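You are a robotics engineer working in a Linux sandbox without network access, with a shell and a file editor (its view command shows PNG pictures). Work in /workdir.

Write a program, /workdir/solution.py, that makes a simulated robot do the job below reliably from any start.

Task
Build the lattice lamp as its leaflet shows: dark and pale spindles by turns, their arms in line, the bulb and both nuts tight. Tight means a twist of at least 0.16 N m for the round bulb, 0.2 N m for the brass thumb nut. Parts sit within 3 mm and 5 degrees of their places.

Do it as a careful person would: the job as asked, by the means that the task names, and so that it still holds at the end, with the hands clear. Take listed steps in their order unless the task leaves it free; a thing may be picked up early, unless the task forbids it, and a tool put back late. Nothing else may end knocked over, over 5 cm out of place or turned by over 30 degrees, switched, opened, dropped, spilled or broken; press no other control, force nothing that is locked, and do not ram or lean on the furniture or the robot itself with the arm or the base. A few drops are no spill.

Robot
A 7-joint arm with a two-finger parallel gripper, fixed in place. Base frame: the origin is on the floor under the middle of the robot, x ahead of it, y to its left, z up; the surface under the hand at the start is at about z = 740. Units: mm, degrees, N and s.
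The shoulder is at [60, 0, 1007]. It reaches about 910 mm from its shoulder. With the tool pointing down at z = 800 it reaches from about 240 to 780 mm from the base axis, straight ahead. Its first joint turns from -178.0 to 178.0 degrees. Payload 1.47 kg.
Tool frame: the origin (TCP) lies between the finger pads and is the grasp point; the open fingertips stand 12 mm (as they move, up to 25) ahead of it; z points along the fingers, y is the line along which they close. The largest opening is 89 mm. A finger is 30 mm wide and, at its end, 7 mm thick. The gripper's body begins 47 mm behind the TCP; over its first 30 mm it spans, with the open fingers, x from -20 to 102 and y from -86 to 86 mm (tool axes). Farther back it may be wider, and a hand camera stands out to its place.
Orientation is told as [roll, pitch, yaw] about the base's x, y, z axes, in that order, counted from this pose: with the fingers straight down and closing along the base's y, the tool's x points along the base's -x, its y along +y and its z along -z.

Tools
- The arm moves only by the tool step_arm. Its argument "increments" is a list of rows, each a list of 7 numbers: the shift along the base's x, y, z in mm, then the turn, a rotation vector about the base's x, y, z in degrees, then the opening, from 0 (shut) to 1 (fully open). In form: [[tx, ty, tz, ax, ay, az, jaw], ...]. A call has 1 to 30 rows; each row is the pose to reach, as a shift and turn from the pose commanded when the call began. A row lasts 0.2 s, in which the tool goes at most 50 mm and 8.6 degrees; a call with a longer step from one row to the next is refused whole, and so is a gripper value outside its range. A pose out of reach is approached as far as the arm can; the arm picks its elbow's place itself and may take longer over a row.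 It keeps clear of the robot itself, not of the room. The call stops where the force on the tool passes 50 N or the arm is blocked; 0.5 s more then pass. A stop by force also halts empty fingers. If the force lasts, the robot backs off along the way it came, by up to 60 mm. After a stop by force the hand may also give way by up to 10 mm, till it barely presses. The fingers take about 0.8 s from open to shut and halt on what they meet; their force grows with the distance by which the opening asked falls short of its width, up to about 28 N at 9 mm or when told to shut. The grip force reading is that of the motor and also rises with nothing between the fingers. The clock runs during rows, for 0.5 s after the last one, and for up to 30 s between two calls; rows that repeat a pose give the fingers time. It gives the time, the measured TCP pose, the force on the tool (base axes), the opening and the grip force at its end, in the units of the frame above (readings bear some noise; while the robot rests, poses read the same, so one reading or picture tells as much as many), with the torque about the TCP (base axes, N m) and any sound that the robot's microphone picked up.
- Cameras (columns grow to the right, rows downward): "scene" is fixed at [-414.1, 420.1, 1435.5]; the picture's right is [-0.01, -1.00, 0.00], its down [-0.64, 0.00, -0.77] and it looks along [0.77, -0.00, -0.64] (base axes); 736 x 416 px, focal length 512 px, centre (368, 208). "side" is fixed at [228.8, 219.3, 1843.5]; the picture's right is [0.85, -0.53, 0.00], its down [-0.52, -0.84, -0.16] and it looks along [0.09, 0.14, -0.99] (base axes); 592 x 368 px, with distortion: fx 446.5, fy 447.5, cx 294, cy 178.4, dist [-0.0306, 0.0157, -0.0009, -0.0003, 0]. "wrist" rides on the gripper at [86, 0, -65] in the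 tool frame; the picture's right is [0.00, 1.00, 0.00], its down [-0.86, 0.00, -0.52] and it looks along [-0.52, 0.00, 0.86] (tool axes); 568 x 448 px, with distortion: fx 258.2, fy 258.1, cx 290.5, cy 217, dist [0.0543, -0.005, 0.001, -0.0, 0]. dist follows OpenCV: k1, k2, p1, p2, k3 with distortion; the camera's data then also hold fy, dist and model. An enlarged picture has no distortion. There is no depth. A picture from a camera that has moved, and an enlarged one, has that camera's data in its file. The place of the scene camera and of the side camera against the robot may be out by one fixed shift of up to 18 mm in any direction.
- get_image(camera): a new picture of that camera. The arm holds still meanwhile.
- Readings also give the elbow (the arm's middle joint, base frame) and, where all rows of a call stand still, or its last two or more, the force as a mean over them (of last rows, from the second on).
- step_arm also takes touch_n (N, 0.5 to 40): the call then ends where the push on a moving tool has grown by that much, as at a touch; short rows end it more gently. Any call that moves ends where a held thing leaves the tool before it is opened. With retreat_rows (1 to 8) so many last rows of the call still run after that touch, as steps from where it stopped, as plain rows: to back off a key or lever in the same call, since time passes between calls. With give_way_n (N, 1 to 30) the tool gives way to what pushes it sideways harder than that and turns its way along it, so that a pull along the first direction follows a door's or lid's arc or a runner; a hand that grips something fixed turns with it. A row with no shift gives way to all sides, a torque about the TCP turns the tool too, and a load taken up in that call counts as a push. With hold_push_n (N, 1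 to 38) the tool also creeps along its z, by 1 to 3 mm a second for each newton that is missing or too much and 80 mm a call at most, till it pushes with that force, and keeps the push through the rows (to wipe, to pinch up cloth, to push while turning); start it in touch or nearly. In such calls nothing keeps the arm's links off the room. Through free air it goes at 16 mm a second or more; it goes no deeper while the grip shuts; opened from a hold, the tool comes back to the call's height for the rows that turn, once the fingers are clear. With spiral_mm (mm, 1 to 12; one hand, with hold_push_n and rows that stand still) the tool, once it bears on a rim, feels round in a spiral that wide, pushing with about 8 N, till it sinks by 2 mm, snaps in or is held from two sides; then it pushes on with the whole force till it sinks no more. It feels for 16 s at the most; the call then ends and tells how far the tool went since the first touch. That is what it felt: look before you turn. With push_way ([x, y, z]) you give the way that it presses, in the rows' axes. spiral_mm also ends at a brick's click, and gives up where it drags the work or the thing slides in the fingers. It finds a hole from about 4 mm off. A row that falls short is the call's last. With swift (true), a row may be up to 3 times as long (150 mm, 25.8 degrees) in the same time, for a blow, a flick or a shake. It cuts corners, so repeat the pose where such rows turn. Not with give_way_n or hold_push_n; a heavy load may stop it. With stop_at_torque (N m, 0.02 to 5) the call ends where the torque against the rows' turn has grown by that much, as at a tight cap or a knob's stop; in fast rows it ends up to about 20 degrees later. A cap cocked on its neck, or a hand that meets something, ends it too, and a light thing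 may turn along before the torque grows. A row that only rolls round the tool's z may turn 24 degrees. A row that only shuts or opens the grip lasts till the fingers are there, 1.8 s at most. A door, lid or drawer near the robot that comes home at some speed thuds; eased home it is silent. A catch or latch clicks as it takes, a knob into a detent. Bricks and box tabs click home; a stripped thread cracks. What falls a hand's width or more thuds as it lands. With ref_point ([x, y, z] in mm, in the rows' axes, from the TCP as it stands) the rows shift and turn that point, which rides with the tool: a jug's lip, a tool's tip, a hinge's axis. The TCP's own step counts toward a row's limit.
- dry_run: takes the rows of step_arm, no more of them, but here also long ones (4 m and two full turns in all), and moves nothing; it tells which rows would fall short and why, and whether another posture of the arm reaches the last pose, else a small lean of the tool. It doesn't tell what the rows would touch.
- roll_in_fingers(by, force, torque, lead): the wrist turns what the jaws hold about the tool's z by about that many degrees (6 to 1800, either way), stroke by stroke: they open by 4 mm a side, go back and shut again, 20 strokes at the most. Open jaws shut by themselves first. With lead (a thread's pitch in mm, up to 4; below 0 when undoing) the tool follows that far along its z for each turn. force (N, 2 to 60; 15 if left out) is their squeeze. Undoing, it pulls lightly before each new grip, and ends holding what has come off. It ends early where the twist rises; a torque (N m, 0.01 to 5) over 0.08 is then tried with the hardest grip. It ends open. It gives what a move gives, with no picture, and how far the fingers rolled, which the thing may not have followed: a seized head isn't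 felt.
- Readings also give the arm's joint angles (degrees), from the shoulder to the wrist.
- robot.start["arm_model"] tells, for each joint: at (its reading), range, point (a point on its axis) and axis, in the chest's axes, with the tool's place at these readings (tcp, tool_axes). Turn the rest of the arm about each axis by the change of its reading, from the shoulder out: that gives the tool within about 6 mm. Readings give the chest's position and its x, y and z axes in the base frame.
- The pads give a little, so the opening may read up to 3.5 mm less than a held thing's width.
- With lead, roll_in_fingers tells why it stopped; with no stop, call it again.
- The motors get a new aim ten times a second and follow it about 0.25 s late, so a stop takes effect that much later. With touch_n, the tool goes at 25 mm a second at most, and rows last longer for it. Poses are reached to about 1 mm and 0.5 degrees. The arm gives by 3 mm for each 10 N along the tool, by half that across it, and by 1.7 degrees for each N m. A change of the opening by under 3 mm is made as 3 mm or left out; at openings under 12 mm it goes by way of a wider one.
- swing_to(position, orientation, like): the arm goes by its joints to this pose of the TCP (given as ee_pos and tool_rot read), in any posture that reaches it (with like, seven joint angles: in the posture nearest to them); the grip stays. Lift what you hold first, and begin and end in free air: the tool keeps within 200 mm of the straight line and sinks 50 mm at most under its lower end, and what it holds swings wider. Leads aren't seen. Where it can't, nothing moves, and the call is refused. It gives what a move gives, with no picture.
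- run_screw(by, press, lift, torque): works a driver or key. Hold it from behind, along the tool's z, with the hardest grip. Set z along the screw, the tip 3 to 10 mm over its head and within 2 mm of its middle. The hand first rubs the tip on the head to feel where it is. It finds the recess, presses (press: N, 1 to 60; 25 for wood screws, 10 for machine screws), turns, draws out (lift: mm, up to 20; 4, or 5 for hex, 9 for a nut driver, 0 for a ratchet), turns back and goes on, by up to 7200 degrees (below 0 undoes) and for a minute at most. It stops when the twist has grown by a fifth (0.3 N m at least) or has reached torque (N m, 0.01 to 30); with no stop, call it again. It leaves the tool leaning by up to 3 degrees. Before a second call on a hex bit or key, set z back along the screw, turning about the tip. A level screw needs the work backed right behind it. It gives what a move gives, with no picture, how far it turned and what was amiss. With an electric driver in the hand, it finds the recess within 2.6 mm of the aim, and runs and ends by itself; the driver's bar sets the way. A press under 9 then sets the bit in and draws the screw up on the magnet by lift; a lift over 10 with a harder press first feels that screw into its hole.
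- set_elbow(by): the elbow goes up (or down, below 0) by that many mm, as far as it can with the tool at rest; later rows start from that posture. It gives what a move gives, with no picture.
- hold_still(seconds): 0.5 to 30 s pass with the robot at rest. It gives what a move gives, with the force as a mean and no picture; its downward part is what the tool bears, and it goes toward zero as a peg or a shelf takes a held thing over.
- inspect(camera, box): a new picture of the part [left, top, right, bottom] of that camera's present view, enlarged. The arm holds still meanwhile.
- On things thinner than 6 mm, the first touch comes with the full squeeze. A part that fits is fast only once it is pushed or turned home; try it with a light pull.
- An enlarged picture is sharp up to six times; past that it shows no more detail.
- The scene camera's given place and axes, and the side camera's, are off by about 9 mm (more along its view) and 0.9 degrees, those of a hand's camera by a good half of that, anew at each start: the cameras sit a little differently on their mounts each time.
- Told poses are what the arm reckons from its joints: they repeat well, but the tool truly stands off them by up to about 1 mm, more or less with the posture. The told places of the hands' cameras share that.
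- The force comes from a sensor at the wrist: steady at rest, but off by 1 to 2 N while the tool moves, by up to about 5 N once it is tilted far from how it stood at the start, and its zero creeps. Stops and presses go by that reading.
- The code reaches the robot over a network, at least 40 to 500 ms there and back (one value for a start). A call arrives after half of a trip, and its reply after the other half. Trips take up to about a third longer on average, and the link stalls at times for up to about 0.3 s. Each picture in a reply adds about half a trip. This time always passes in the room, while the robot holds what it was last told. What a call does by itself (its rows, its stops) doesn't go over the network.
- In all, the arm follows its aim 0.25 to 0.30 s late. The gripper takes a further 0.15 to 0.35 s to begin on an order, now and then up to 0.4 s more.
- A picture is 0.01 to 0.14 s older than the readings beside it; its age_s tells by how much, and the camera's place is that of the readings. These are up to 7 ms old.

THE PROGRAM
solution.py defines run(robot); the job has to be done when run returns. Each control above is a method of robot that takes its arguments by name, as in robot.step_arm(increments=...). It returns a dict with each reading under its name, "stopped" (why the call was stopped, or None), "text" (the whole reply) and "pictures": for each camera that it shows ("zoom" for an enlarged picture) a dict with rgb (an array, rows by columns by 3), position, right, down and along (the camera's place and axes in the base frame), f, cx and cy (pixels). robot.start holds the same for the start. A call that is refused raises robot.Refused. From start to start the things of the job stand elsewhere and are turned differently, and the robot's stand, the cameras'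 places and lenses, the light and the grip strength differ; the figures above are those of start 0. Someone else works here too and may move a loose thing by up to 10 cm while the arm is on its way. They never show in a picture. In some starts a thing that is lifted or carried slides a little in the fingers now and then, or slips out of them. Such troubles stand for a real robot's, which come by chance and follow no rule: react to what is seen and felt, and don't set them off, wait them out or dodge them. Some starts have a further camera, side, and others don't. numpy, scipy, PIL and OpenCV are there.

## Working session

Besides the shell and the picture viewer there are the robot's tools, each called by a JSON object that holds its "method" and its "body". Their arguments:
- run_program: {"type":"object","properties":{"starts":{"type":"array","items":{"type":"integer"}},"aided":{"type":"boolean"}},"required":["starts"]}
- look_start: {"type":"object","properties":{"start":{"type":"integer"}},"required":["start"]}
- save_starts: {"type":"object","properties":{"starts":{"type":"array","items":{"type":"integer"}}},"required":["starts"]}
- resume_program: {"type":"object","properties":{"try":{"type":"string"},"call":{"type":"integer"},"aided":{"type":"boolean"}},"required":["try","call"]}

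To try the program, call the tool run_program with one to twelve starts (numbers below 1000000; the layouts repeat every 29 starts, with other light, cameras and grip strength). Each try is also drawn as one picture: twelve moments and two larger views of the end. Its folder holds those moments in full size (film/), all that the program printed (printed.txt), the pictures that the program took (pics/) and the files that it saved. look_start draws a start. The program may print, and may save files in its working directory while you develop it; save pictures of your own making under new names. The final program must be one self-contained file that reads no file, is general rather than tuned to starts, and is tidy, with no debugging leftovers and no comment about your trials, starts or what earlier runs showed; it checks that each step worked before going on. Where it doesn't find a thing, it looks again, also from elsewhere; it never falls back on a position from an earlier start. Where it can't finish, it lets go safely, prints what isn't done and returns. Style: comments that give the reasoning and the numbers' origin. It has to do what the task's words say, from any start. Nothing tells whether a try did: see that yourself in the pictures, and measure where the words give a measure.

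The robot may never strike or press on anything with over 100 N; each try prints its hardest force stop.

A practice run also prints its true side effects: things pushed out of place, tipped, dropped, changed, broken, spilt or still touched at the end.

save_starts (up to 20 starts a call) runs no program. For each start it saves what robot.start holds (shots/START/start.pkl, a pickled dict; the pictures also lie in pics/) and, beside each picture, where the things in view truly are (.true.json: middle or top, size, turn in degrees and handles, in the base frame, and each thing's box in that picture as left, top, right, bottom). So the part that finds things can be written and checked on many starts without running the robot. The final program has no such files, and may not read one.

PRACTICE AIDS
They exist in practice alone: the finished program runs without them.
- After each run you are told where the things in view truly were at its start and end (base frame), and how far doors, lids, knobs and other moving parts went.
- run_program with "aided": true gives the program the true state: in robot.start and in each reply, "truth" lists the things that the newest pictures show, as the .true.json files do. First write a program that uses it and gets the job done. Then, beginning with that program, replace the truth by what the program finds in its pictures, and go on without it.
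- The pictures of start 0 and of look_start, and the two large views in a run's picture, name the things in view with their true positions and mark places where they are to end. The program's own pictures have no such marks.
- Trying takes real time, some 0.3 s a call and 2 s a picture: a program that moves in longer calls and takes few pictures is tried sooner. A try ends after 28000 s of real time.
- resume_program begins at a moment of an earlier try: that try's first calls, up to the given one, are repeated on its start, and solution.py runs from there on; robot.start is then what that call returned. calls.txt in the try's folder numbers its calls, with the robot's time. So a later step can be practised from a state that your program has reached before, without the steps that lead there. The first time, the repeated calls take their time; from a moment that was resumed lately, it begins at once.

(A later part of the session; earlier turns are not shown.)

```bash
cd /workdir && cat src/50_arm.py src/70_work.py
```

```text
# ---------------------------------------------------------------------------
# Moving the arm.
# ---------------------------------------------------------------------------
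TOOL_DOWN = turn('y', 180.)     # the pose that told orientations are counted from
FULL_OPENING = 89.
SPAN = 646.     # from shoulder to wrist, with the elbow still bent by 10 degrees


class Arm:
    """The robot's controls in terms of tool poses."""

    def __init__(self, robot):
        self.robot = robot
        self.jaw, self.elbow_roll = 1., 0.
        self.note(robot.start)
        self.aim, self.free_force = self.pose, np.zeros(3)
        model = robot.start['arm_model']
        self.shoulder = np.array(robot.start['chest position']) + model['point'][0]
        self.camera = Camera(robot.start['pictures']['wrist'], self.pose)

    def note(self, reply):
        self.reply = reply
        self.pose = shift(*reply['ee_pos'])
        self.pose[:3, :3] = Rotation.from_euler('xyz', reply['tool_rot'], degrees=True).as_matrix()
        self.pose = self.pose @ TOOL_DOWN
        self.opening = reply['gripper_width']
        self.force, self.torque = np.array(reply['wrist_force']), np.array(reply['ft_torque'])
        self.joints = np.array(reply['joint angles'])
        return reply['stopped']

    def rest(self):
        """Let the arm settle, which takes it longer than a call lasts, and read where it is.

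        Rows count from the pose last commanded, which the joints' steps of 0.1 degrees miss by up to
        0.5 mm.  So that aim is kept track of, and drawn only part of the way to each reading."""
        self.note(self.robot.hold_still(seconds=.5))
        miss = untwist(inverse(self.aim) @ self.pose)
        if np.linalg.norm(self.force - self.free_force) < 4:
            self.aim = self.aim @ twist(miss * (.4 if np.linalg.norm(miss[:3]) < 1.3 else .8))

    def view(self, picture):
        return View(picture, self.pose, self.opening, self.camera)

    def wide(self):
        self.rest()
        return self.view(self.robot.get_image(camera='wrist')['pictures']['wrist'])

    def zoom(self, points, margin=12.):
        """An enlarged picture of the points and so many mm around them."""
        self.rest()
        camera = self.camera
        local = apply(inverse(self.pose @ camera.mount @ camera.error), points)
        scale = camera.f / np.maximum(local[:, 2:], 20.)
        uv = camera.middle + scale * local[:, :2]
        low, high = np.clip([(uv - scale * margin).min(axis=0), (uv + scale * margin).max(axis=0)], 0, camera.size)
        size = camera.size * np.clip(((high - low) / camera.size).max(), .2, 1.)
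        corner = np.clip((low + high - size) / 2, 0, camera.size - size)
        box = [int(v) for v in np.r_[corner, corner + size]]
        return self.view(self.robot.inspect(camera='wrist', box=box)['pictures']['zoom'])

    def posture(self, T):
        """Wrist point, forearm direction, distance from the shoulder, wrist bend and roll, elbow up.

        From the arm's model: upper arm 298, forearm 351 with its axis 12.7 degrees off the line
        to the elbow, and a wrist that lies 247 behind the TCP and 76 beside the tool's axis."""
        z, x = T[..., :3, 2], T[..., :3, 0]
        wrist = knuckle = T[..., :3, 3] - 247 * z
        for _ in range(5):
            line = wrist - self.shoulder
            span = np.linalg.norm(line, axis=-1)
            corner = np.arccos(np.clip((span ** 2 + 351 ** 2 - 298 ** 2) / (2 * 351 * span), -1, 1))
            pitch = (np.arcsin(line[..., 2] / span) - corner - np.radians(12.7))[..., None]
            forearm = np.cos(pitch) * unit(line * [1, 1, 0]) + np.sin(pitch) * UP
            cos = (forearm * z).sum(axis=-1)
            outward = np.cross(z, unit(np.cross(UP, line)))
            across = forearm - cos[..., None] * z
            forward = (across * outward).sum(axis=-1)
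            # As the wrist straightens and bends back, the arm keeps to the plane of shoulder and tool.
            beside = unit(across + np.maximum(.4 - forward, 0.)[..., None] * outward)
            wrist = knuckle - 76 * beside
        roll = np.arctan2((np.cross(beside, x) * z).sum(axis=-1), (beside * x).sum(axis=-1))
        return wrist, forearm, span, np.degrees(np.arctan2(forward, cos)), np.degrees(roll)

    def strain(self, T):
        """A cost for each pose that grows toward the arm's limits and is endless beyond them."""
        wrist, forearm, span, bend, roll = self.posture(T)
        sideways = np.degrees(np.arcsin(np.clip((T[..., :3, 2] * unit(np.cross(UP, forearm))).sum(axis=-1), -1, 1)))
        near = np.minimum(*(np.linalg.norm((P - self.shoulder)[..., :2], axis=-1) for P in (wrist, T[..., :3, 3])))
        # Each limit with the stretch before it over which the cost rises to 1.
        limits = [(span, SPAN, 28.), (np.abs(roll), 181., 35.), (-bend, 10., 45.), (bend, 135., 20.),
                  (np.abs(sideways), 80., 45.), (-near, -170., 70.)]
        return sum(np.where(value < limit, np.maximum(1 - (limit - value) / stretch, 0.), np.inf)
                   for value, limit, stretch in limits)

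    def polar(self, T):
        """A pose as bearing and distance from the first joint, height, the tool's lean (2) and its roll."""
        line = T[:3, 3] - self.shoulder
        R = turn('z', -bearing(line))[:3, :3] @ T[:3, :3]
        axis = np.cross(-UP, R[:, 2])
        lean = unit(axis) * angle_between(-UP, R[:, 2])
        upright = Rotation.from_rotvec(-lean, degrees=True).as_matrix() @ R
        return np.array([bearing(line), np.hypot(*line[:2]), T[2, 3], lean[0], lean[1], -bearing(upright[:, 0])])

    def from_polar(self, v):
        lean = twist(np.r_[0, 0, 0, np.radians(v[3:5]), 0])
        return (shift(*self.shoulder[:2], v[2]) @ turn('z', v[0]) @ shift(v[1]) @ lean
                @ turn('z', -v[5]) @ turn('x', 180.))

    def arc(self, start, end, mm=42.):
        """Poses round the first joint; the roll takes the way that the last joint allows."""
        a, b = self.polar(start), self.polar(end)
        a[5] = self.joints[6] + wrap(a[5] - self.joints[6])
        roll = self.posture(end)[4]
        b[5] = roll + wrap(b[5] - roll)
        fine = [self.from_polar(a + t * (b - a)) for t in np.linspace(0, 1, 9)]
        count = 8 * max(self.steps(p, q, mm, 7.5) for p, q in zip(fine, fine[1:]))
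        return [self.from_polar(a + t * (b - a)) for t in np.linspace(0, 1, int(count) + 2)[1:]]

    @staticmethod
    def steps(start, end, mm, degrees):
        change = untwist(inverse(start) @ end)
        return max(np.linalg.norm(change[:3]) / mm, np.degrees(np.linalg.norm(change[3:])) / degrees)

    def line(self, start, end, mm=35.):
        count = int(self.steps(start, end, mm, min(7.5, mm / 3))) + 1
        spin = untwist(inverse(start) @ end) * [0, 0, 0, 1, 1, 1]
        return [shift(*t * (end[:3, 3] - start[:3, 3])) @ start @ twist(t * spin)
                for t in np.linspace(0, 1, count + 1)[1:]]

    def rows(self, poses, origin):
        return [[float(v) for v in np.r_[T[:3, 3] - origin[:3, 3],
                                         np.degrees(untwist(T @ inverse(origin))[3:]), self.jaw]] for T in poses]

    def command(self, control, **arguments):
        """Run one of the controls that choose their own way; tells why it stopped."""
        stopped = self.note(getattr(self.robot, control)(**arguments))
        self.aim = self.pose
        return stopped

    def follow(self, poses, **options):
        """Go through the poses; tells why the arm stopped, if it did."""
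        while poses:
            behind = self.steps(self.aim, poses[0], 49., 8.4)       # in rows; more than one where the last call fell short
            if behind > 8:
                return 'the arm fell short of its way'
            if behind > 1:
                poses = self.line(self.aim, poses[0]) + poses[1:]
            # A call's turn is kept under half a turn, where rotation vectors flip.
            count = 1
            while count < min(len(poses), 30) and self.steps(self.aim, poses[count], 1e9, 150.) < 1:
                count += 1
            stopped = self.note(self.robot.step_arm(increments=self.rows(poses[:count], self.aim), **options))
            lost = stopped or 'hold_push_n' in options or self.steps(poses[count - 1], self.pose, 10., 4.) > 1
            self.aim = self.pose if lost else poses[count - 1]
            if stopped:
                return stopped
            poses = poses[count:]
        return None

    def glide(self, target, mm=35., **options):
        return self.follow(self.line(self.aim, target, mm), **options)

    def raise_elbow(self):
        """The arm's model holds with the elbow on top; it drifts from there on long ways."""
        roll = self.joints[2]
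        if 20 < abs(roll) < 160 and abs(roll - self.elbow_roll) > 15 and abs(self.joints[1]) > 12:
            self.command('set_elbow', by=200)
            self.elbow_roll = self.joints[2]

    def untwist_shoulder(self):
        """Swing to the same tool pose with the third joint back at its middle; needs free air."""
        like = [bearing(self.pose[:3, 3] - self.shoulder), 0., 0., self.joints[3], 0., *self.joints[5:]]
        with contextlib.suppress(self.robot.Refused):       # then the arm works on as it is
            self.command('swing_to', position=self.reply['ee_pos'], orientation=self.reply['tool_rot'],
                         like=[float(angle) for angle in like])

    def set_opening(self, width):
        self.jaw = float(np.clip(width / FULL_OPENING, 0., 1.))
        return self.follow([self.aim])


# ---------------------------------------------------------------------------
# Handling the parts.
# ---------------------------------------------------------------------------
LOOKOUT = TABLE + 340.      # clears the leaflet, the tallest thing
# Level offsets at which a hole is felt for; the chamfers catch a part from about 1 mm off.
TAPS = np.vstack([np.zeros((1, 3)), circle(1.4, 0., 1.5)[0][::2], circle(2.8, 0., 1.6)[0]])


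def squared(seen, planned):
    """A part's pose in the closed hand: the pads centre it, and leave it its place and lean in their plane."""
    change = untwist(seen @ inverse(planned))
    return twist(change * [1, 0, 1, 0, 1, 0]) @ planned


def touched(stopped):
    return 'as much as was asked' in (stopped or '')


def twin(kind, pose, like):
    """Of the poses in which a part looks as in this one, the nearest to the other."""
    alike = pose @ symmetries(kind)
    return alike[(alike[:, :3, :3] * like[:3, :3]).sum(axis=(1, 2)).argmax()]


def play(thing):
    """How freely a look from the grip's side may move a part; it shows the panel edge on only."""
    if thing.kind == 'panel':
        return doubt([.05, 2., .05, .5, .02, .5], thing.pose)
    return LEVEL if thing.upright or laid_flat(thing) is not None else FREE


class Worker:
    """Looks for things, takes them and puts them down."""

    def __init__(self, robot):
        self.robot = robot
        self.arm = Arm(robot)
        self.table = Table(self.arm.camera)
        self.planner = Planner(self.arm, self.table)
        self.held = self.grip = self.in_hand = self.width = None
        self.sweeps = 0
        scene = robot.start['pictures']['scene']        # the fixed camera is aimed at the work
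        eye, along = np.array(scene['position']), np.array(scene['along'])
        self.middle = eye + along * (TABLE - eye[2]) / along[2]

    def rise(self):
        """Straight up, to above everything on the table."""
        arm = self.arm
        arm.follow(self.planner.within_reach(arm.line(arm.pose, shift(z=max(0., LOOKOUT - arm.pose[2, 3])) @ arm.pose)))
        arm.raise_elbow()
        self.track()

    def travel(self, target, loosely=False):
        arm = self.arm
        if abs(arm.joints[2]) > 85 or arm.joints[1] < -55:      # the shoulder has drifted far from its usual posture
            # At 420 mm from the first joint the upper arm stands upright, so it can turn on the spot.
            self.go(arm.from_polar(arm.polar(arm.pose) * [1, 0, 0, 0, 0, 1] + [0, 420., LOOKOUT + 70., 0, 0, 0]))
            arm.untwist_shoulder()
        self.go(target)
        self.check('the pose is out of reach' if arm.steps(arm.pose, target, 5., 3.) > 1 and not loosely else None)

    def go(self, target):
        arm = self.arm
        arm.raise_elbow()
        self.track()
        for leg in self.planner.way(target, self.held):
            for narrow, rows in itertools.groupby(leg, key=lambda row: row[1]):
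                poses = [row[0] for row in rows]
                if len(poses) > 1 or arm.steps(arm.pose, poses[0], 1., .5) > 1:
                    self.check(arm.follow(poses, touch_n=10.) if narrow else arm.follow(poses))
        arm.raise_elbow()

    def track(self):
        if self.held:
            self.held.pose = self.arm.pose @ self.in_hand

    def check(self, stopped):
        """Raise a hitch if a move was cut short or the part is out of the hand."""
        self.track()
        if self.held and (self.arm.opening < max(self.width - 5., 1.) or 'left' in (stopped or '')):
            self.table.things.remove(self.held)
            self.held = None
            raise Hitch('the part slipped out')
        if stopped:
            raise Hitch(stopped)

    def sweep(self):
        """Pictures of the whole table from two arcs round the robot, each time from a little elsewhere."""
        arm, views = self.arm, []
        middle = bearing(self.middle - arm.shoulder) + (0, 6, -4)[self.sweeps % 3]
        self.sweeps += 1
        self.rise()
        arm.set_opening(FULL_OPENING)
        for azimuth, distance, heading in ([(14 * k - 9, 400., 90) for k in range(-4, 5)]
                                           + [(11 * k + 6, 590., -90) for k in range(5, -6, -1)]):
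            lookout = hand_pose((distance, 0., LOOKOUT), heading, -15.)
            arm.follow(arm.arc(arm.pose, shift(*arm.shoulder[:2]) @ turn('z', middle + azimuth) @ lookout))
            views.append(arm.wide())
        return views

    def study(self, spot, reach, count, lamp_moved=False):
        """Enlarged pictures of a spot's surroundings from several sides."""
        table, views = self.table, []
        self.rise()
        self.arm.set_opening(FULL_OPENING)
        for pose in self.planner.vantages(spot, 330., count):
            self.travel(pose, loosely=True)
            views.append(self.arm.zoom([spot], reach))
        if lamp_moved:
            table.follow_plinth(views)
        for view in views:
            align(view, table.landmarks(), table.things)
        return views

    def survey(self):
        """Find the plinth, learn from it how the camera sits, and find all else."""
        arm, table = self.arm, self.table
        while not table.plinth:
            if self.sweeps == 3:
                raise Hitch('the plinth is not to be seen')
            views = self.sweep()
            table.find_plinth(views, self.middle)
        table.things = [table.plinth]
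        fingers = []
        for opening in (50., 20.):
            arm.set_opening(opening)
            fingers.append(arm.zoom(apply(arm.pose, finger_outline(50.).ends.reshape(-1, 3)), 8.))
        table.calibrate(views, fingers)
        table.recognise(views, table.plinth.centre, 720.)
        self.search(KIT)

    def search(self, kinds):
        """Look for what is missing: closely where the pictures gave a hint of it, then on the whole table,
        and last on and round the large things, as a part that has fallen against one is not told from it from afar."""
        table, here = self.table, self.arm.pose[:3, 3]
        for sweep in (False, True):
            if sweep and any(map(table.missing, kinds)):
                views = self.sweep()
                table.follow_plinth(views)
                table.review(views, table.plinth.centre, 620.)
            for spot in table.hints(kinds):
                if any(map(table.missing, kinds)):
                    table.recognise(self.study(spot, 110., 4), spot, 130.)
        large = [thing for thing in table.others(table.plinth) if thing.shape.radius > 45 and not thing.place]
        for thing in [table.plinth] + sorted(large, key=lambda thing: np.linalg.norm(thing.centre - here)):
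            if any(map(table.missing, PARTS)):
                spot = np.r_[thing.centre[:2], TABLE + 20.]
                table.recognise(self.study(spot, 170., 5), spot, 200.)

    def picture(self, thing, margin):
        return self.arm.zoom(apply(thing.pose, thing.shape.skin), margin)

    def confirm(self, thing, views):
        """Raise a hitch, and forget the thing, if the pictures do not show it."""
        if match(thing, views, self.table.others(thing))[0] < (THERE if len(views) > 2 else .45):
            self.table.things.remove(thing)
            self.table.refuted.append(thing)
            raise Hitch('the part is not where it was', thing.centre)

    def look(self, thing):
        """Fit a loose thing from close by."""
        table, view = self.table, self.picture(thing, 12.)
        if thing.kind == 'panel':
            fit(thing, [view], table.others(thing), play(thing))
        else:
            table.settle(thing, [view], 5.)
        if 'spindle' in thing.kind and thing.upright:
            table.find_arms(thing, [view])
        self.confirm(thing, [view])
        return view

    def take(self, plan, view):
        """Come down on a part, look once more and lift it."""
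        arm, thing, grip = self.arm, plan.thing, plan.grip
        tool = plan.source @ grip.tool
        self.planner.failures[thing, grip] += 1.5       # should it come to this part again, another grip is tried
        self.check(arm.glide(shift(z=50) @ tool))
        self.check(arm.glide(tool, 5., touch_n=6.))
        close = self.picture(thing, 8.)
        fit(thing, [view, close], self.table.others(thing), play(thing), (1.5, 1., .6, .4, .3))
        self.confirm(thing, [view, close])
        source = twin(thing.kind, thing.pose, plan.source)
        if thing.kind == 'panel' and abs(source[:3, 2] @ tool[:3, 1]) > .05:
            # The pads will turn it into their plane; the hand goes along, so that its foot does not drag the stand.
            source = shift(*(source - plan.source)[:3, 3]) @ plan.source
            self.check(arm.glide(source @ grip.tool, 3.))
        arm.set_opening(0.)
        arm.rest()
        if not (6. if grip.rough else max(grip.width - 3.2, 1.)) < arm.opening < grip.width + 3.2:
            raise Hitch('the fingers did not close on the part')
        self.held, self.grip, self.width = thing, grip, arm.opening
        self.in_hand = squared(inverse(arm.pose) @ source, inverse(grip.tool))
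        caught = arm.glide(shift(z=20) @ arm.aim, 5., touch_n=12.)
        if touched(caught):
            self.release(source)
        self.check(caught)
        self.check(arm.glide(shift(z=30) @ arm.aim, 15.))
        if self.table.over_plinth(source[:3, 3]):
            self.rise()

    def look_in_hand(self, view):
        """See whether the part has slid between the pads; the round bulb may also have rolled sideways."""
        thing, tool = self.held, self.arm.pose
        self.track()
        others, ball = self.table.others(thing), thing.kind == 'bulb'
        pivot, waist = tool @ shift(*apply(self.in_hand, self.grip.point)), shift(*self.grip.point)
        count = match(thing, [view], others)[1]
        scores = {thing: evidence(thing, [view], others)}
        # The more a trial may change, the more it has to gain; seen end on, a turn only heaps up edges.
        for leans, rolls, spread, handicap in (([0], [0], .1, .12), (range(-12, 13, 2), range(-9, 10, 3), 3., .16)):
            trial = Thing(thing.kind, thing.pose)
            best_of(trial, [pivot @ turn('y', lean) @ inverse(pivot) @ thing.pose @ waist @ turn('x', roll) @ inverse(waist)
                            for lean in leans for roll in (rolls if ball else [0])],
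                    grid(9., 1.)[:, [0, 2, 1]] @ tool[:3, :3].T, [view], others, .8)
            spreads = [2., 1., 2., spread, spread, spread] if ball else [2., .1, 2., .1, spread, .1]
            fit(trial, [view], others, doubt(spreads, tool), (1.2, .7, .5, .4, .3, .3))
            scores[trial] = evidence(trial, [view], others, count) - handicap * count
        self.in_hand = inverse(tool) @ max(scores, key=scores.get).pose
        self.track()
        if match(thing, [view], others)[0] < .4:
            raise Hitch('the part sits askew in the hand')

    def look_along_panel(self, view):
        """Of the held panel the camera sees one narrow end; where that stops tells how it has turned in the fingers."""
        panel = self.held
        self.track()
        others, pivot = self.table.others(panel), panel.pose @ shift(*self.grip.point)
        fit(panel, [view], others, doubt([.02, 1.5, .02, 1., .02, .02], panel.pose), (2., 1.2, .7, .5, .4, .3))
        heights = np.arange(-70., 70., .5)
        end = apply(panel.pose, np.outer(heights, UP) + [panel.shape.solids[0].half[0], 0, 0])
        yellow = sample(view.tone, view.project(end)[0])[:, 2]
        foot = end[20 + np.convolve(yellow, np.repeat([1., -1.], 20), 'valid').argmax()]
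        angles = np.arange(-10., 10., .1)
        poses = [pivot @ turn('y', angle) @ inverse(pivot) @ panel.pose for angle in angles]
        corners = view.project(np.array([apply(pose, [panel.shape.solids[0].half[0], 0, 0]) for pose in poses]))[0]
        panel.pose = poses[np.linalg.norm(corners - view.project(foot)[0], axis=1).argmin()]
        self.in_hand = inverse(self.arm.pose) @ panel.pose

    def carry(self, plan, height):
        """Bring the held part this high over its goal and look at both; gives the goal as then seen."""
        arm, thing, base, goal = self.arm, self.held, plan.base, plan.goal
        self.travel(shift(z=height) @ goal @ inverse(self.in_hand))
        foot = thing.shape.skin[thing.shape.skin[:, 2] < 1.]
        view = arm.zoom(np.vstack([apply(thing.pose, thing.shape.skin), apply(shift(z=-28.) @ thing.pose, foot)]), 14.)
        self.check(None)
        if thing.kind != 'panel':
            self.look_in_hand(view)
        elif self.grip.final:
            self.look_along_panel(view)
        if base:
            relative = inverse(base.pose) @ goal
            share, count = self.table.refit(base, [view], doubt([1., 1., .3, .05, .05, .2]))
            if share < .35 and count > 90:
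                raise Hitch('the place is not where it was')
            goal = base.pose @ relative
        if not self.planner.has_room(thing, goal @ inverse(self.in_hand), self.grip.gap):
            raise Hitch('as the part now sits, the hand has no room')
        return goal

    def press(self, tool, mm, force):
        """Go to the pose until the part touches; tells how far above the pose that was."""
        stopped = self.arm.glide(tool, mm, touch_n=force)
        self.check(None if touched(stopped) else stopped)
        return self.arm.pose[2, 3] - tool[2, 3]

    def enter(self, tool, entry):
        """Bring the part 4.5 mm into a hole that it meets so far above the tool's pose; gives that pose, corrected.

        The arm gives 3 mm for 10 N, so a part that misses bears on the rim with 15 N at most."""
        arm = self.arm
        self.press(shift(z=entry + 4.) @ tool, 5., 6.)
        force, torque = arm.force, arm.torque
        for tap in TAPS:
            if tap.any():
                self.check(arm.follow([shift(z=entry + 3.) @ aimed, shift(*tap[:2], entry + 3.) @ tool]))
            aimed = shift(*tap) @ tool
            for _ in range(4):
                above = self.press(shift(z=entry - 4.5) @ aimed, 1.5, 14.)
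                push = arm.force - force
                end_caught = self.held.shape.radius > 100 and abs((arm.torque - torque) @ tool[:3, 1]) > .25
                if above < 1.4 and push[2] < 3.5 and not end_caught:
                    return aimed
                if np.linalg.norm(push[:2]) < 1.:
                    break
                aimed = shift(*.8 * unit(push[:2])) @ aimed       # the chamfer pushes toward the hole's middle
        raise Hitch('the part does not go in')

    def lower(self, goal, entries):
        """Bring the held part down to the goal, through each hole that it meets on the way."""
        arm, tool = self.arm, goal @ inverse(self.in_hand)
        self.check(arm.glide(shift(z=arm.pose[2, 3] - tool[2, 3]) @ tool, 10.))
        for entry in entries:
            tool = self.enter(tool, entry)
        if arm.pose[2, 3] - tool[2, 3] > 7:
            self.press(shift(z=4.) @ tool, 5., 8.)
        force = arm.force
        for depth in (2., 4.5, 7.):
            if self.press(shift(z=-depth) @ tool, 1.5, 9.) > depth + 3.5:
                raise Hitch('the part does not go home')
            if arm.force[2] - force[2] > 1.5 or arm.pose[2, 3] > tool[2, 3] + 1. - depth:
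                break
        return arm.force - force

    def release(self, pose):
        """Let go of the part, which then has this pose, and back off."""
        arm = self.arm
        arm.set_opening(self.grip.gap)
        if self.held:
            self.held.pose, self.held = pose, None
        arm.glide(shift(z=15) @ arm.aim, 5.)
        arm.glide(shift(z=35) @ arm.aim, 15.)

    def deliver(self, plan, height, put):
        """Carry the part over its goal and put it in; after a miss it is looked at anew, as it may have slid."""
        goal = self.carry(plan, height)
        hover = self.arm.pose[2, 3]
        try:
            put(goal)
        except Hitch:
            if not self.held:
                raise
            self.check(self.arm.glide(shift(z=hover - self.arm.pose[2, 3]) @ self.arm.pose, 5.))
            goal = self.carry(plan._replace(goal=goal), height)
            put(goal)
        return goal

    def stand(self, plan):
        """Stand the held part at a station."""
        entries = [TABLE + plan.base.shape.skin[:, 2].max() - plan.goal[2, 3]] if plan.base else []
        self.release(self.deliver(plan, sum(entries) + 20., lambda goal: self.lower(goal, entries)))
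        if plan.thing.kind == 'nut' and plan.thing.lean > 20:
            self.table.things.remove(plan.thing)
            raise Hitch('the nut was tipped up and is looked for anew')

    def change_grip(self, grip):
        """Stand the panel on the table and move the fingers along it, open so little that they keep it upright."""
        arm, panel = self.arm, self.held
        pose = self.planner.footing(panel, (self.grip, grip))
        self.travel(shift(z=25.) @ pose @ inverse(self.in_hand))
        self.lower(pose, ())
        arm.set_opening(grip.gap)
        self.check(arm.glide(pose @ shift(self.grip.point[0] - grip.point[0], 0, -5.) @ grip.tool, 12.))
        self.check(arm.glide(pose @ grip.tool, 10.))
        arm.rest()
        arm.set_opening(0.)
        arm.rest()
        self.grip, self.in_hand = grip, squared(inverse(arm.pose) @ pose, inverse(grip.tool))
        self.check(arm.glide(shift(z=30) @ arm.aim, 8.))

    def lay_down(self):
        """Lay the held part on the open table by feel; it may topple or roll, so it is looked for anew."""
        thing, tool = self.held, self.planner.lay_out(self.held, self.in_hand, self.grip.gap)
        self.travel(shift(z=45.) @ tool, loosely=True)
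        self.press(shift(z=-15.) @ tool, 3., 4.)
        self.release(thing.pose)
        self.table.things.remove(thing)

    def rake(self, plan):
        """Draw a cornered part into the open under the shut fingertips, which follow it down if it rolls ahead."""
        arm = self.arm
        self.rise()
        arm.set_opening(0.)
        self.travel(shift(z=25.) @ plan.source)
        self.press(shift(z=-6.) @ plan.source, 2., 3.)
        end = plan.goal @ inverse(plan.source) @ arm.aim
        self.check(arm.glide(end, 4., hold_push_n=3., push_way=[0, 0, -1]))
        self.check(arm.glide(shift(z=40.) @ arm.aim, 8.))
        self.table.things.remove(plan.thing)
        raise Hitch('the part was drawn into the open and is looked for anew')

    def set_down(self):
        """Be rid of the held part: at a station, or failing that by laying it down."""
        try:
            self.rise()
            plan = self.planner.aside(self.held, self.grip)
            if plan and np.isfinite(plan.cost) and not self.grip.rough:
                self.stand(plan)
        except Hitch as hitch:
            print(f'setting a part aside: {hitch}')
        if self.held:
            self.rise()
            self.lay_down()
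```

```bash
cd /workdir && cat dev/h.py dev/x6.py; ls runs | tail -30; grep -l "end of the panel is caught" runs/*/printed.txt runs/*/log.txt 2>/dev/null
```

```text
# ---- development harness ----
import pickle, time, builtins, os, traceback
from PIL import Image
np.set_printoptions(suppress=True,precision=2,linewidth=170)
_log=open('log.txt','w')
def log(*a): builtins.print(*a,file=_log,flush=True)
def print(*a): log('PRINT',*a); builtins.print(*a)
def show(T): return np.r_[T[:3,3].round(1), Rotation.from_matrix(T[:3,:3]).as_euler('xyz',degrees=True).round(1)].tolist()
def diff(A,B):
    "B against A: shift of the origin and turn, base axes"
    return np.r_[(B[:3,3]-A[:3,3]).round(1),np.degrees(untwist(B@inverse(A))[3:]).round(1)].tolist()
class Proxy:
    def __init__(s,robot,n=0): s.r=robot; s.n=n; s.start=robot.start; s.Refused=robot.Refused; s.truth=None
    def __getattr__(s,name):
        def call(**k):
            r=getattr(s.r,name)(**k); s.n+=1
            if r.get('truth'): s.truth=r['truth']
            if name not in ('get_image','inspect','hold_still'):
                o={a:b for a,b in k.items() if a!='increments'}
                inc=k.get('increments'); d=f"{len(inc)}x{np.round(inc[-1],1).tolist()}" if inc else ''
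                if name=='dry_run': log(f'  #{s.n} dry',r['text'][:200]); return r
                st=(r['stopped'] or '').replace('the force on the tool changed by as much as was asked','TOUCH')
                log(f"  #{s.n} {name if name!='step_arm' else ''}{d}{o or ''} -> {r['ee_pos']} F{r['wrist_force']} T{r['ft_torque']} w{r['gripper_width']} {'j'+str(np.round(r['joint angles']).astype(int).tolist()) if len(k.get('increments',()))>8 else ''} {st[:170]}".replace(', ',',').replace('.0,',',').replace('.0]',']'))
                t=r['text']
                if name in('roll_in_fingers',) or 'sound' in t or 'spiral_mm' in k: log('    TEXT',' | '.join(l for l in t.split('\n') if not l.startswith(('ee_pos','tool_rot','wrist_f','ft_t','gripper_w','grip_f','joint a','elbow','chest','time','joints allow','mean f'))))
            return r
        return call
def overlay(view,things,others=()):
    im=(255*(view.rgb/255.)**.7).astype('uint8')
    for t in things:
        X,n=view.outline(t.shape,t.pose,[o for o in others if o is not t])
        for u in view.project(X)[0]: cv2.circle(im,(int(round(u[0])),int(round(u[1]))),0,(0,255,255),-1)
    return im
def state(w):
    return dict(n=w.robot.n,things=[(t.kind,t.pose.copy(),t.place) for t in w.table.things],outline=w.table.outline,error=w.arm.camera.error,mount=w.arm.camera.mount,tone=w.arm.camera.table_tone,jaw=w.arm.jaw,aim=w.arm.aim,
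        held=w.table.things.index(w.held) if w.held else None,in_hand=w.in_hand,grip=grips(w.held.kind).index(w.grip) if w.held and not w.grip.rough else None,extra={k:v for k,v in vars(w).items() if isinstance(v,(int,float,str,np.ndarray,set))})
def checkpoint(w,name=''):
    os.makedirs('ck',exist_ok=True); d=state(w); d['start']=w.start0; pickle.dump(d,open(f'ck/{w.robot.n}.pkl','wb')); log('CHECKPOINT',w.robot.n,name,'t',w.arm.reply['time'])
_W=[]
def _view(s,picture,_old=Arm.view):
    v=_old(s,picture)
    if _W:
        w=_W[0]; w.track(); os.makedirs('v',exist_ok=True); v.n=w.robot.n
        pic=dict(picture); pic['rgb']=cv2.imencode('.png',np.ascontiguousarray(picture['rgb'][...,:3]))[1]
        pickle.dump(dict(state(w),pic=pic,tool=s.pose,opening=s.opening,truth=w.robot.truth),open(f'v/{v.n}.pkl','wb'))
    return v
Arm.view=_view
_M=[]
def _match(thing,views,others,_old=match):
    r=_old(thing,views,others)
    if _W and views and hasattr(views[-1],'n') and not _W[0].__dict__.get('quiet'):
        v=views[-1]; v.drawn=getattr(v,'drawn',{}); v.drawn[thing.kind,tuple((thing.centre/30).round())]=Thing(thing.kind,thing.pose.copy(),thing.shape); _M.append((v,thing.kind,r,thing.pose.copy()))
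    return r
match=_match
def flush():
    for v in {id(m[0]):m[0] for m in _M}.values(): Image.fromarray(overlay(v,v.drawn.values())).save(f'v/{v.n}.jpg',quality=92)
    out=list(_M); _M.clear(); return out
def true_error(w,kind,pose):
    c=apply(pose,SHAPES[kind].centre); T=[q for q in (w.robot.truth or []) if q.get('name','').replace('bored ','')==kind and 'centre' in q]
    if not T: return ''
    q=min(T,key=lambda q:np.linalg.norm(q['centre']-c)); lean=angle_between(pose[:3,2],UP)
    return f"TRUE {(q['centre']-c).round(1).tolist()} tilt {min(q.get('tilt',0),180-q.get('tilt',0))} vs {min(lean,180-lean):.1f}"+(f" yaw {(q['yaw']-bearing(pose[:3,0])+90)%180-90:.1f}" if kind!='post' else '')
def sc(m): return f'{m[2][0]:.2f}/{m[2][1]}'
def wrapm(cls,name,after,before=None):
    if not hasattr(cls,name): return
    old=getattr(cls,name)
    def new(s,*a,**k):
        b=before(s,*a,**k) if before else None; r=None
        try: r=old(s,*a,**k); return r
        finally:
            try: after(s,r,b,*a,**k)
            except Exception: log(traceback.format_exc()[-300:])
    setattr(cls,name,new)
def _look(w,r,b,t,*a):
    m=flush(); log('look',m[-1][0].n,t.kind,sc(m[-1]),diff(b,t.pose),true_error(w,t.kind,t.pose))
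wrapm(Worker,'look',_look,lambda w,t,*a:t.pose.copy())
def _take(w,r,b,p,*a):
    m=flush(); log('take',m and m[-1][0].n,m and sc(m[-1]),m and diff(b,m[-1][3]),m and true_error(w,p.thing.kind,m[-1][3]),'w',w.arm.opening)
wrapm(Worker,'take',_take,lambda w,p,*a:p.thing.pose.copy())
def _lih(w,r,b,v,*a):
    m=flush(); t=w.held; log('in hand',v.n,' '.join(sc(x) for x in m),diff(m[0][3],m[-1][3]),'ACCEPTED' if np.abs(b-w.in_hand).max()>1e-6 else '',true_error(w,t.kind,m[0][3]))
wrapm(Worker,'look_in_hand',_lih,lambda w,*a:w.in_hand.copy())
def _lap(w,r,b,v):
    t=w.held; match(t,[v],w.table.others(t)); m=flush(); log('along panel',v.n,sc(m[-1]),'change in panel axes',show(inverse(b)@w.in_hand))
wrapm(Worker,'look_along_panel',_lap,lambda w,*a:w.in_hand.copy())
def _refit(tb,r,b,base,*a):
    flush(); log('refit',base.kind,f'{r[0]:.2f}/{r[1]}',diff(b,base.pose))
wrapm(Table,'refit',_refit,lambda tb,base,*a:base.pose.copy())
wrapm(Worker,'lower',lambda w,r,b,goal,*a:log('lowered',((w.arm.pose@w.in_hand)[:3,3]-goal[:3,3]).round(1).tolist(),'calls',w.robot.n-b),lambda w,*a:w.robot.n)
def _verify(w,r,b,t,*a):
    m=flush(); T=twin(t.kind,m[-1][3],b); log('judge',m[-1][0].n,t.name,r,sc(m[-1]),diff(b@shift(*SHAPES[t.kind].centre),T@shift(*SHAPES[t.kind].centre)),true_error(w,t.kind,m[-1][3]))
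wrapm(Builder,'sight',lambda w,r,b,p,v:p.kind=='panel' and log('sight panel',r and show(inverse(w.goal(p)[1])@r.pose)))
def _fit(thing,views,others,st,slacks=(3., 2., 1.2, .7, .4, .3),_old=fit):
    _old(thing,views,others,st,slacks)
    if _W and getattr(_W[0],'lining',None) is not None and 'spindle' in thing.kind: thing.te=true_error(_W[0],thing.kind,thing.pose).split(' ')[-1]; _W[0].lining.append(thing); match(thing,views,others)
fit=_fit
def _lined(w,r,b):
    flush(); P=w.table.plinth.pose
    for k in range(0,len(w.lining),10): log('arms',' '.join(f"{wrap(2*(bearing(t.pose[:3,0])-bearing(P[:3,0])))/2:.1f}({t.te})" for t in w.lining[k:k+10]))
    w.lining=None
wrapm(Builder,'line_up_arms',_lined,lambda w:setattr(w,'lining',[]))
wrapm(Builder,'push_flat',lambda w,r,b,t,y:log('PUSHED FLAT',t.place,round(y,1)))
wrapm(Builder,'start_thread',lambda w,r,b:log('STARTED THREAD'))
wrapm(Builder,'judge',_verify,lambda w,t,*a:w.goal(t)[1].copy())
def _confirm(w,r,b,t,V):
    if len(V)>2: m=flush(); log('confirm',t.kind,sc(m[-1]),show(t.pose))
wrapm(Worker,'confirm',_confirm)
def _plan(w,p,b,place,things,*a):
    if p and not p.grip: log(f'plan {place.name} STROKE cost {p.cost:.1f}',show(p.source),(p.goal-p.source)[:3,3].round().tolist())
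    elif p: log(f'plan {place.name} cost {p.cost:.1f} tilt {p.grip.tilt} final {p.final} take',show(p.source@p.grip.tool),'put',show(p.goal@p.grip.tool) if p.goal is not None else 'ROUGH',f'{time.process_time()-b:.1f}s')
wrapm(Builder,'plan',_plan,lambda *a:time.process_time())
def _quiet(tb,*a):
    _W[0].quiet=True; return list(tb.things),time.process_time()
def _rec(tb,r,b,*a):
    w=_W[0]; w.quiet=False; log(f'recognise {time.process_time()-b[1]:.0f}s missing',{k:tb.missing(k) for k in KIT if tb.missing(k)},'gone',[t.kind for t in b[0] if t not in tb.things])
    for t in tb.things:
        if t not in b[0]: log('  +' if len(b[0])<3 else '+',t.kind,f'{getattr(t,"sc",0):.2f}/{getattr(t,"ed",0):.2f}',t.centre.round().tolist(),'lean',round(t.lean),true_error(w,t.kind,t.pose))
    log('  rejected',[(t.kind,round(float(t.sc),2),t.centre.round().tolist()) for t in sorted((t for t in tb.rejected if not any(overlap(t,o) for o in tb.things)),key=lambda t:-t.sc)[:3]])
wrapm(Table,'recognise',_rec,_quiet)
def _trials(s,*a,_old=Table.trials):
    for q,e,t in _old(s,*a): t.sc=q; t.ed=e; yield q,e,t
Table.trials=_trials
def _fallen(s,*a,_old=Table.fallen):
    for q,e,t in _old(s,*a): t.sc=q; t.ed=-e; yield q,e,t
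Table.fallen=_fallen
wrapm(Worker,'rake',lambda w,r,b,p:log('PRINT RAKED',p.thing.kind,p.thing.centre.round().tolist(),'lean',round(p.thing.lean),'by',(p.goal-p.source)[:3,3].round().tolist()))
wrapm(Worker,'lay_down',lambda w,r,b:log('PRINT LAID DOWN',show(w.arm.pose)))
wrapm(Builder,'install',lambda w,r,b,p:None,lambda w,p:checkpoint(w,'BUILD '+p.name))
wrapm(Builder,'recover',lambda w,r,b,*a:None,lambda w,p,*a:(checkpoint(w,'RECOVER '+p.name),side(w,w.arm.pose[:3,3]-[0,0,40],110),log('TRUTH',[(q['name'][-7:],q['centre'],q['tilt']) for q in w.robot.truth or [] if np.linalg.norm(np.array(q['centre'])-w.arm.pose[:3,3])<250])))
def begin(robot,ck=None):
    if ck is None:
        w=Builder(Proxy(robot)); w.start0={k:v for k,v in robot.start.items()}
    else:
        d=pickle.load(open(f'/workdir/runs/{ck[0]}/ck/{ck[1]}.pkl','rb')); p=Proxy(robot,d['n']); p.start=d['start']; w=Builder(p); w.start0=d['start']
        vars(w).update(d['extra']); w.arm.note(robot.start); w.arm.jaw=d['jaw']; w.arm.aim=d.get('aim',w.arm.pose); w.arm.camera.error=d['error']; w.arm.camera.table_tone=d['tone']; w.table.outline=d['outline']
        for k,T,b in d['things']: t=Thing(k,T); t.place=b; w.table.things.append(t)
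        w.table.plinth=w.table.things[0]; w.held=None if d['held'] is None else w.table.things[d['held']]; w.in_hand=d['in_hand']
        if w.held: w.grip=grips(w.held.kind)[d['grip']]
    _W.append(w); return w
def side(w,p,h=70,cam='scene',name=None):
    sc=w.start0['pictures'][cam]; c=np.array(p)-sc['position']; d=c@sc['along']; u=sc['cx']+sc['f']*(c@sc['right'])/d; v=sc['cy']+sc['f']*(c@sc['down'])/d; r=sc['f']*h/d; H,W=sc['rgb'].shape[:2]
    pic=w.robot.inspect(camera=cam,box=[max(0,u-r*1.3),max(0,v-r),min(W,u+r*1.3),min(H,v+r)])['pictures']['zoom']
    os.makedirs('v',exist_ok=True); Image.fromarray((255*(pic['rgb'][...,:3]/255.)**.7).astype('uint8')).save(f'v/{w.robot.n}s.jpg',quality=92)
CK=None
ONLY=None
def run(robot):
    w=begin(robot,CK)
    try:
        if not CK: w.survey()
        w.read_leaflet()
        if ONLY: w.places=[p for p in w.places if any(k in p.name for k in ONLY)]
        w.build(); checkpoint(w,'end'); w.empty_hand()
    except Exception as e:
        log('FAIL',repr(e),[f'{f.name}:{f.lineno}' for f in traceback.extract_tb(e.__traceback__) if f.name!='new']); checkpoint(w,'fail')
        side(w,w.arm.pose[:3,3],70)
    print('undone',[p.name for p in w.undone()])
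    side(w,w.table.plinth.centre,140)
040_start60
041_start27
042_start1
042_start10
042_start14
042_start4
042_start6
043_start1
043_start10
043_start14
043_start2
043_start4
043_start6
044_start12
044_start16
044_start3
044_start5
044_start9
045_start100
045_start101
045_start102
045_start103
045_start104
045_start105
045_start106
045_start107
045_start108
045_start109
045_start110
045_start111
runs/020_start2/printed.txt
runs/026_start2/printed.txt
runs/028_start6/printed.txt
runs/036_start45/printed.txt
runs/038_start20/printed.txt
runs/044_start5/printed.txt
runs/045_start110/printed.txt
runs/020_start2/log.txt
runs/026_start2/log.txt
runs/028_start6/log.txt
runs/036_start45/log.txt
runs/038_start20/log.txt
runs/044_start5/log.txt
```

```bash
cd /workdir && for r in 036_start45 038_start20 044_start5; do echo == $r; grep -n -B22 -A1 "end of the panel is caught" runs/$r/log.txt | cut -c1-190 | head -26; done; echo; grep -B12 -A3 "end of the panel" runs/045_start110/printed.txt | head; grep -n "" runs/045_start110/printed.txt | head -20
```

```text
== 036_start45
900-  #926 1x[0,0,0,0,0,0,0] -> [643.8,-294.1,913.8] F[0,-0.4,-1.3] T[0.08,0.04,-0.03] w2.8  
901-  #928 4x[0,0,20,0,0,0,0]{'touch_n': 12.0} -> [643.9,-294.7,933.4] F[0,-0.9,-1.7] T[0.16,0.04,-0.02] w2.8  
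902-  #929 3x[0,0,30,0,0,0,0] -> [643.3,-294.5,962.7] F[0.2,-0.8,-2.2] T[0.16,0.07,-0.01] w2.8  
903-take 925 0.84/547 [0.1, -0.0, -0.0, 0.0, -0.0, -0.0]  w 2.8
904-  #930 set_elbow{'by': 200} -> [643.4,-294.6,963.2] F[0,-0.4,-2] T[0.11,0.03,-0.02] w2.8  
905-  #931 3x[-13.4,6.8,79.3,0,0,0,0] -> [630.9,-287.7,1041.9] F[-0.1,-0.5,-1.5] T[0.12,0.01,-0.02] w2.8  
906-  #932 8x[-135.2,243.3,0,-0.1,-0.4,4.7,0] -> [495.4,-44.6,1042] F[-0.2,-0.6,-1.3] T[0.13,0,-0.02] w2.8  
907-  #933 2x[0,-0,-57.7,0,-0,-0,0] -> [495.1,-44.7,985.1] F[0.2,-0.5,-1.3] T[0.11,0.06,-0.02] w2.8  
908-  #934 1x[0,0,-28.9,0,0,-0,0]{'touch_n': 10.0} -> [495.2,-44.1,956.4] F[0.2,-0.4,-1.5] T[0.1,0.08,-0.02] w2.8  
909-along panel 936 0.82/221 change in panel axes [1.3, -0.1, -0.6, -0.0, -0.5, 0.0]
910-refit plinth 0.65/416 [0.2, -1.1, -0.0, -0.0, -0.0, -0.2]
911-  #937 2x[0.2,0.4,-9.1,-3.4,-0.1,0.1,0] -> [495.8,-43.3,948.1] F[0.4,-0.4,-1.3] T[0.1,0.09,-0.02] w2.8  
912-  #939 10x[-0.3,-0.2,-13.8,-0.1,0.1,-0.1,0]{'touch_n': 4.0} -> [495.5,-44,934] F[0.2,-0.3,-1.3] T[0.07,0.05,-0.02] w2.8 j[-34,-2,30,124,-3,60,-95] 
913-  #941 3x[-0.2,3,-0.1,-0,0,0.1,0]{'touch_n': 4.0} -> [495,-41.1,933.6] F[-0.1,-0.5,-1.5] T[0.1,0.02,-0.02] w2.8  
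914-  #943 1x[-0.1,1.3,0,-0,0,0.1,0]{'touch_n': 4.0} -> [495.1,-39.5,933.6] F[0.3,-0.4,-1.4] T[0.09,0.08,-0.02] w2.8  
915-  #945 1x[-0,1.2,0.1,-0,0,0.1,0]{'touch_n': 4.0} -> [495.5,-38.8,933.1] F[0.1,-0.7,-1.4] T[0.13,0.06,-0.02] w2.8  
916-  #947 1x[-0.3,1.3,0.2,-0,0,0.1,0]{'touch_n': 4.0} -> [495.2,-37.2,934.4] F[0.4,-0.5,-1.4] T[0.1,0.09,-0.02] w2.8  
917-  #949 1x[-0.2,1.2,-0.3,-0,0,0.1,0]{'touch_n': 4.0} -> [495,-36.2,934.2] F[-0.2,-0.9,-2] T[0.09,0.04,-0.05] w2.8  
918-  #951 1x[-0.1,1.2,-0.2,-0.1,-0,-0.1,0]{'touch_n': 4.0} -> [494.7,-35,934.1] F[0.5,-1.2,-1.6] T[-0.12,0.05,-0.02] w2.8  
919-  #953 1x[0,1.2,-0.2,0.1,0,-0.1,0]{'touch_n': 4.0} -> [494.7,-34.3,933.6] F[0.5,-2.7,-0.4] T[-0.23,0.06,-0.02] w2.8  
920-  #955 7x[0.6,-8.5,-2,3.3,0.1,-0,0]{'touch_n': 4.0} -> [495,-43.3,931.1] F[0.4,-2.2,-1.2] T[-0.21,0.02,-0.02] w2.8  
921-  #957 1x[0,-1,0.1,0.1,-0,-0,0]{'touch_n': 4.0} -> [495.1,-43.3,931.1] F[0.5,-2.5,-1.5] T[-0.18,0.07,0] w2.8  
922:PRINT panel: an end of the panel is caught
923-  #959 5x[-0,0.6,148.8,-0.1,0.1,0,0] -> [494.4,-42.8,1080.4] F[0.3,-0.6,-2.1] T[0.13,0.08,-0.02] w2.8  
== 038_start20
1092-  #1112 4x[0,0,20,0,0,0,0]{'touch_n': 12.0} -> [597.8,-414.6,935.1] F[-0.9,-0.1,-0.6] T[0.01,-0.13,0] w2.7  
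1093-  #1113 3x[0,0,30,0,0,0,0] -> [598,-414.6,964.4] F[-0.4,-0.1,-0.3] T[0.01,-0.07,0] w2.7  
1094-take 1109 0.86/551 [0.1, 0.0, -0.0, 0.0, -0.0, 0.0]  w 2.7
1095-  #1114 3x[-14.6,11.3,77.9,0.1,-0,-0,0] -> [583.4,-403.4,1042.7] F[-0.5,-0.2,0.5] T[0.03,-0.08,0] w2.7  
1096-  #1115 9x[-163,257.7,0,-0.8,4.9,-4.1,0] -> [420.6,-145.5,1042.2] F[-0.5,-0.3,-0.5] T[0.05,-0.1,0] w2.7 j[-67,-20,38,120,11,79,-128] 
1097-  #1116 2x[0,0,-57.7,0,0,-0,0] -> [421.1,-145.6,984.8] F[-1,-0.5,0.1] T[0.08,-0.18,0] w2.7  
1098-  #1117 1x[0,0,-28.9,0,0,-0,0]{'touch_n': 10.0} -> [421.2,-145.5,956.5] F[-0.7,-0.3,-0.5] T[0.04,-0.13,0] w2.7  
1099-along panel 1119 0.84/187 change in panel axes [1.8, 0.0, -0.8, -0.0, -0.7, -0.0]
1100-refit plinth 0.71/420 [-0.3, -1.3, 0.0, -0.0, 0.0, -0.0]
1101-  #1120 2x[-0.5,0.2,-9.1,-3.7,-0.2,0.1,0] -> [420.4,-145.5,947.1] F[-0.8,-0.1,0.1] T[0.02,-0.15,0.01] w2.7  
1102-  #1122 9x[-0,-0,-13.4,-0,-0.1,0,0]{'touch_n': 4.0} -> [420.9,-145.4,932.7] F[-0.6,0.2,0.1] T[-0.02,-0.11,0.02] w2.7 j[-66,-17,44,135,8,58,-123] 
1103-  #1124 3x[-0.5,3,0.2,0,-0.1,0,0]{'touch_n': 4.0} -> [420.2,-142.3,933.8] F[-0.4,0.1,-0.7] T[0,-0.12,0.01] w2.7  
1104-  #1126 1x[-0.2,1.1,-0.1,-0,-0.1,0,0]{'touch_n': 4.0} -> [419.9,-141.2,933] F[-0.6,0.5,-0.4] T[-0.06,-0.12,0.02] w2.7  
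1105-  #1128 1x[-0.2,1.2,0.1,0.1,0,0,0]{'touch_n': 4.0} -> [419.1,-140.5,933] F[-0.7,0.1,-0.5] T[-0.01,-0.16,0.02] w2.7  
1106-  #1130 1x[0.2,1.3,0.2,0.1,0.1,0,0]{'touch_n': 4.0} -> [419.8,-139,933.9] F[-0.7,-0.3,-0.3] T[0.05,-0.07,-0.01] w2.7  
1107-  #1132 1x[-0,1.1,-0.1,-0,0,0,0]{'touch_n': 4.0} -> [419.5,-137.4,933.7] F[-0.2,-0.3,-0.3] T[0.05,-0.06,0.01] w2.7  
1108-  #1134 1x[-0,1.1,-0,-0,0,0,0]{'touch_n': 4.0} -> [419.5,-137.5,933.7] F[-0.3,-0.3,-0.1] T[0.04,-0.07,0.01] w2.7  
1109-  #1136 1x[-0.3,1.2,-0,-0,0,0,0]{'touch_n': 4.0} -> [419.2,-135.8,933.3] F[-0.1,-0.2,-0.3] T[0.02,-0.04,0.01] w2.7  
1110-  #1138 1x[-0.1,1.4,0.1,-0,0,0,0]{'touch_n': 4.0} -> [419.2,-134.5,933.5] F[-0.2,-0.3,-0.4] T[-0.08,-0.07,0.01] w2.7  
1111-  #1140 1x[-0,1.4,-0,0,0,0,0]{'touch_n': 4.0} -> [419.1,-133.2,934.1] F[-0.4,-1.5,0.2] T[-0.28,-0.11,0.03] w2.7  
1112-  #1142 7x[0.9,-9.4,-2.4,3.2,0.4,-0.2,0]{'touch_n': 4.0} -> [419.8,-142.6,931.7] F[-0.5,-1.4,-0.1] T[-0.37,-0.15,0.02] w2.7  
1113-  #1144 1x[0.2,-1.1,-0.2,0.1,0,-0.1,0]{'touch_n': 4.0} -> [420.4,-142.9,931.5] F[-0.9,-0.6,0.1] T[-0.15,-0.07,-0.03] w2.7  
1114:PRINT panel: an end of the panel is caught
1115-  #1146 5x[0.1,0.2,148.7,0.2,-0,0.1,0] -> [420.5,-143.4,1079.7] F[-0.5,0,-0.1] T[-0.01,-0.1,0] w2.7  
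== 044_start5
1063-  #1118 1x[0,0,0,0,0,0,0] -> [62.7,576.9,901.8] F[0,-0.2,0.5] T[0.03,-0.01,0.02] w2.9  
1064-  #1120 4x[0,0,30,0,0,0,0] -> [62.5,576.7,932.2] F[-0.2,-0.4,0.1] T[0.04,-0.02,0.01] w2.9  
1065-  #1121 set_elbow{'by': 200} -> [62.3,576.9,931.9] F[-0.1,-0.4,0.1] T[0.05,-0.02,0.02] w2.9  
1066-  #1122 4x[0,0,110.2,0,0,0,0] -> [62.5,576.9,1041.8] F[0,-0.3,-0.2] T[0.02,0,0.01] w2.9  
1067-  #1123 12x[421.3,-218.6,0,-3.1,0.5,-52.1,0] -> [483.7,358.9,1042.8] F[-0.4,0.3,0.5] T[-0.02,-0.07,0.03] w2.9 j[40,18,0,80,-1,84,-102] 
1068-  #1124 2x[0,0,-57.7,0,0,0,0] -> [484.1,358.1,984.8] F[0.2,-0.5,0.5] T[0.09,0.01,0.02] w2.9  
1069-  #1125 1x[0,0,-28.8,0,-0,-0,0]{'touch_n': 10.0} -> [483.8,358.3,955.7] F[0,-0.2,0.1] T[0.05,-0.01,0.02] w2.9  
1070-along panel 1127 0.82/182 change in panel axes [3.5, -0.1, -1.7, -0.0, -1.4, -0.0]
1071-refit plinth 0.70/389 [0.8, -0.8, 0.0, -0.0, -0.0, -0.0]
1072-  #1128 3x[-0.8,0.4,-8.8,-2.5,-3.4,0.2,0] -> [483.3,358.1,946.6] F[-0.1,-0.5,0.2] T[0.08,0,0.03] w2.9  
1073-  #1130 9x[-0.2,0.2,-13.5,-0.1,-0.1,-0,0]{'touch_n': 4.0} -> [483,358.5,933.3] F[0.1,-0.4,0] T[0.05,0,0.01] w2.9 j[44,19,-3,97,-4,65,-99] 
1074-  #1132 3x[-2.4,1.8,-0.2,-0.1,0,-0,0]{'touch_n': 4.0} -> [480.5,361,933.4] F[0.1,-0.3,0.1] T[0.01,0.04,0] w2.9  
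1075-  #1134 1x[-1.1,0.6,-0,-0,0.1,-0,0]{'touch_n': 4.0} -> [479.1,361.7,933.3] F[0,-0.7,0.1] T[0.08,0.02,0.01] w2.9  
1076-  #1136 1x[-0.9,0.6,0,-0.1,0,-0,0]{'touch_n': 4.0} -> [478.3,361.8,933.3] F[0.1,0,0.3] T[0.09,-0.01,0.04] w2.9  
1077-  #1138 1x[-0.9,0.8,0,0.1,0.1,0.1,0]{'touch_n': 4.0} -> [477.3,363.1,932.9] F[0,-0.6,0.1] T[0.11,-0.02,0.03] w2.9  
1078-  #1140 1x[-0.9,0.6,0.2,0.1,0.1,0.1,0]{'touch_n': 4.0} -> [476.1,363.1,934] F[0.1,-0.3,0.1] T[0.05,0,0.02] w2.9  
1079-  #1142 1x[-0.8,0.9,-0.2,-0.1,0,-0,0]{'touch_n': 4.0} -> [476,364,933.6] F[-0.2,-0.6,0] T[0.04,-0.01,0.01] w2.9  
1080-  #1144 1x[-1.1,0.8,-0.1,-0.1,0,-0,0]{'touch_n': 4.0} -> [474.9,365.1,933.3] F[0.4,-0.2,0] T[0.11,-0.01,0.01] w2.9  
1081-  #1146 1x[-1,0.7,-0.1,0.1,-0.2,-0.1,0]{'touch_n': 4.0} -> [473.9,365.9,933.5] F[0.5,-0.6,0.1] T[0.01,-0.01,0.02] w2.9  
1082-  #1148 1x[-1.1,0.6,-0.1,0.1,0.1,-0,0]{'touch_n': 4.0} -> [474,365.7,933.5] F[2.1,-1.8,0.2] T[-0.17,-0.32,0.05] w2.9  
1083-  #1150 7x[7.2,-5.5,-2.4,1.9,2.5,-0,0]{'touch_n': 4.0} -> [480.3,360.6,930.1] F[1.7,-1.3,0.4] T[-0.28,-0.35,0.04] w2.9  
1084-  #1152 1x[0.8,-0.6,0.4,0,0,0,0]{'touch_n': 4.0} -> [480.6,360.3,930.7] F[1.1,-1.2,-0.5] T[-0.08,-0.2,0.02] w2.9  
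1085:PRINT panel: an end of the panel is caught
1086-  #1154 5x[-0.1,0.2,149.1,-0,0.1,-0,0] -> [480.6,360.4,1079.2] F[-0.1,0.1,-0.6] T[0,-0.01,0.02] w2.9  

lower left post: the part slipped out
upper right post: the part was laid in the open and is looked for anew
panel: an end of the panel is caught
panel: the part slipped out
panel: no such part is to be seen
panel: no such part is to be seen
1:lower left post: the part slipped out
2:upper right post: the part was laid in the open and is looked for anew
3:panel: an end of the panel is caught
4:panel: the part slipped out
5:panel: no such part is to be seen
6:panel: no such part is to be seen
7:panel: no such part is to be seen
8:not done: panel
```

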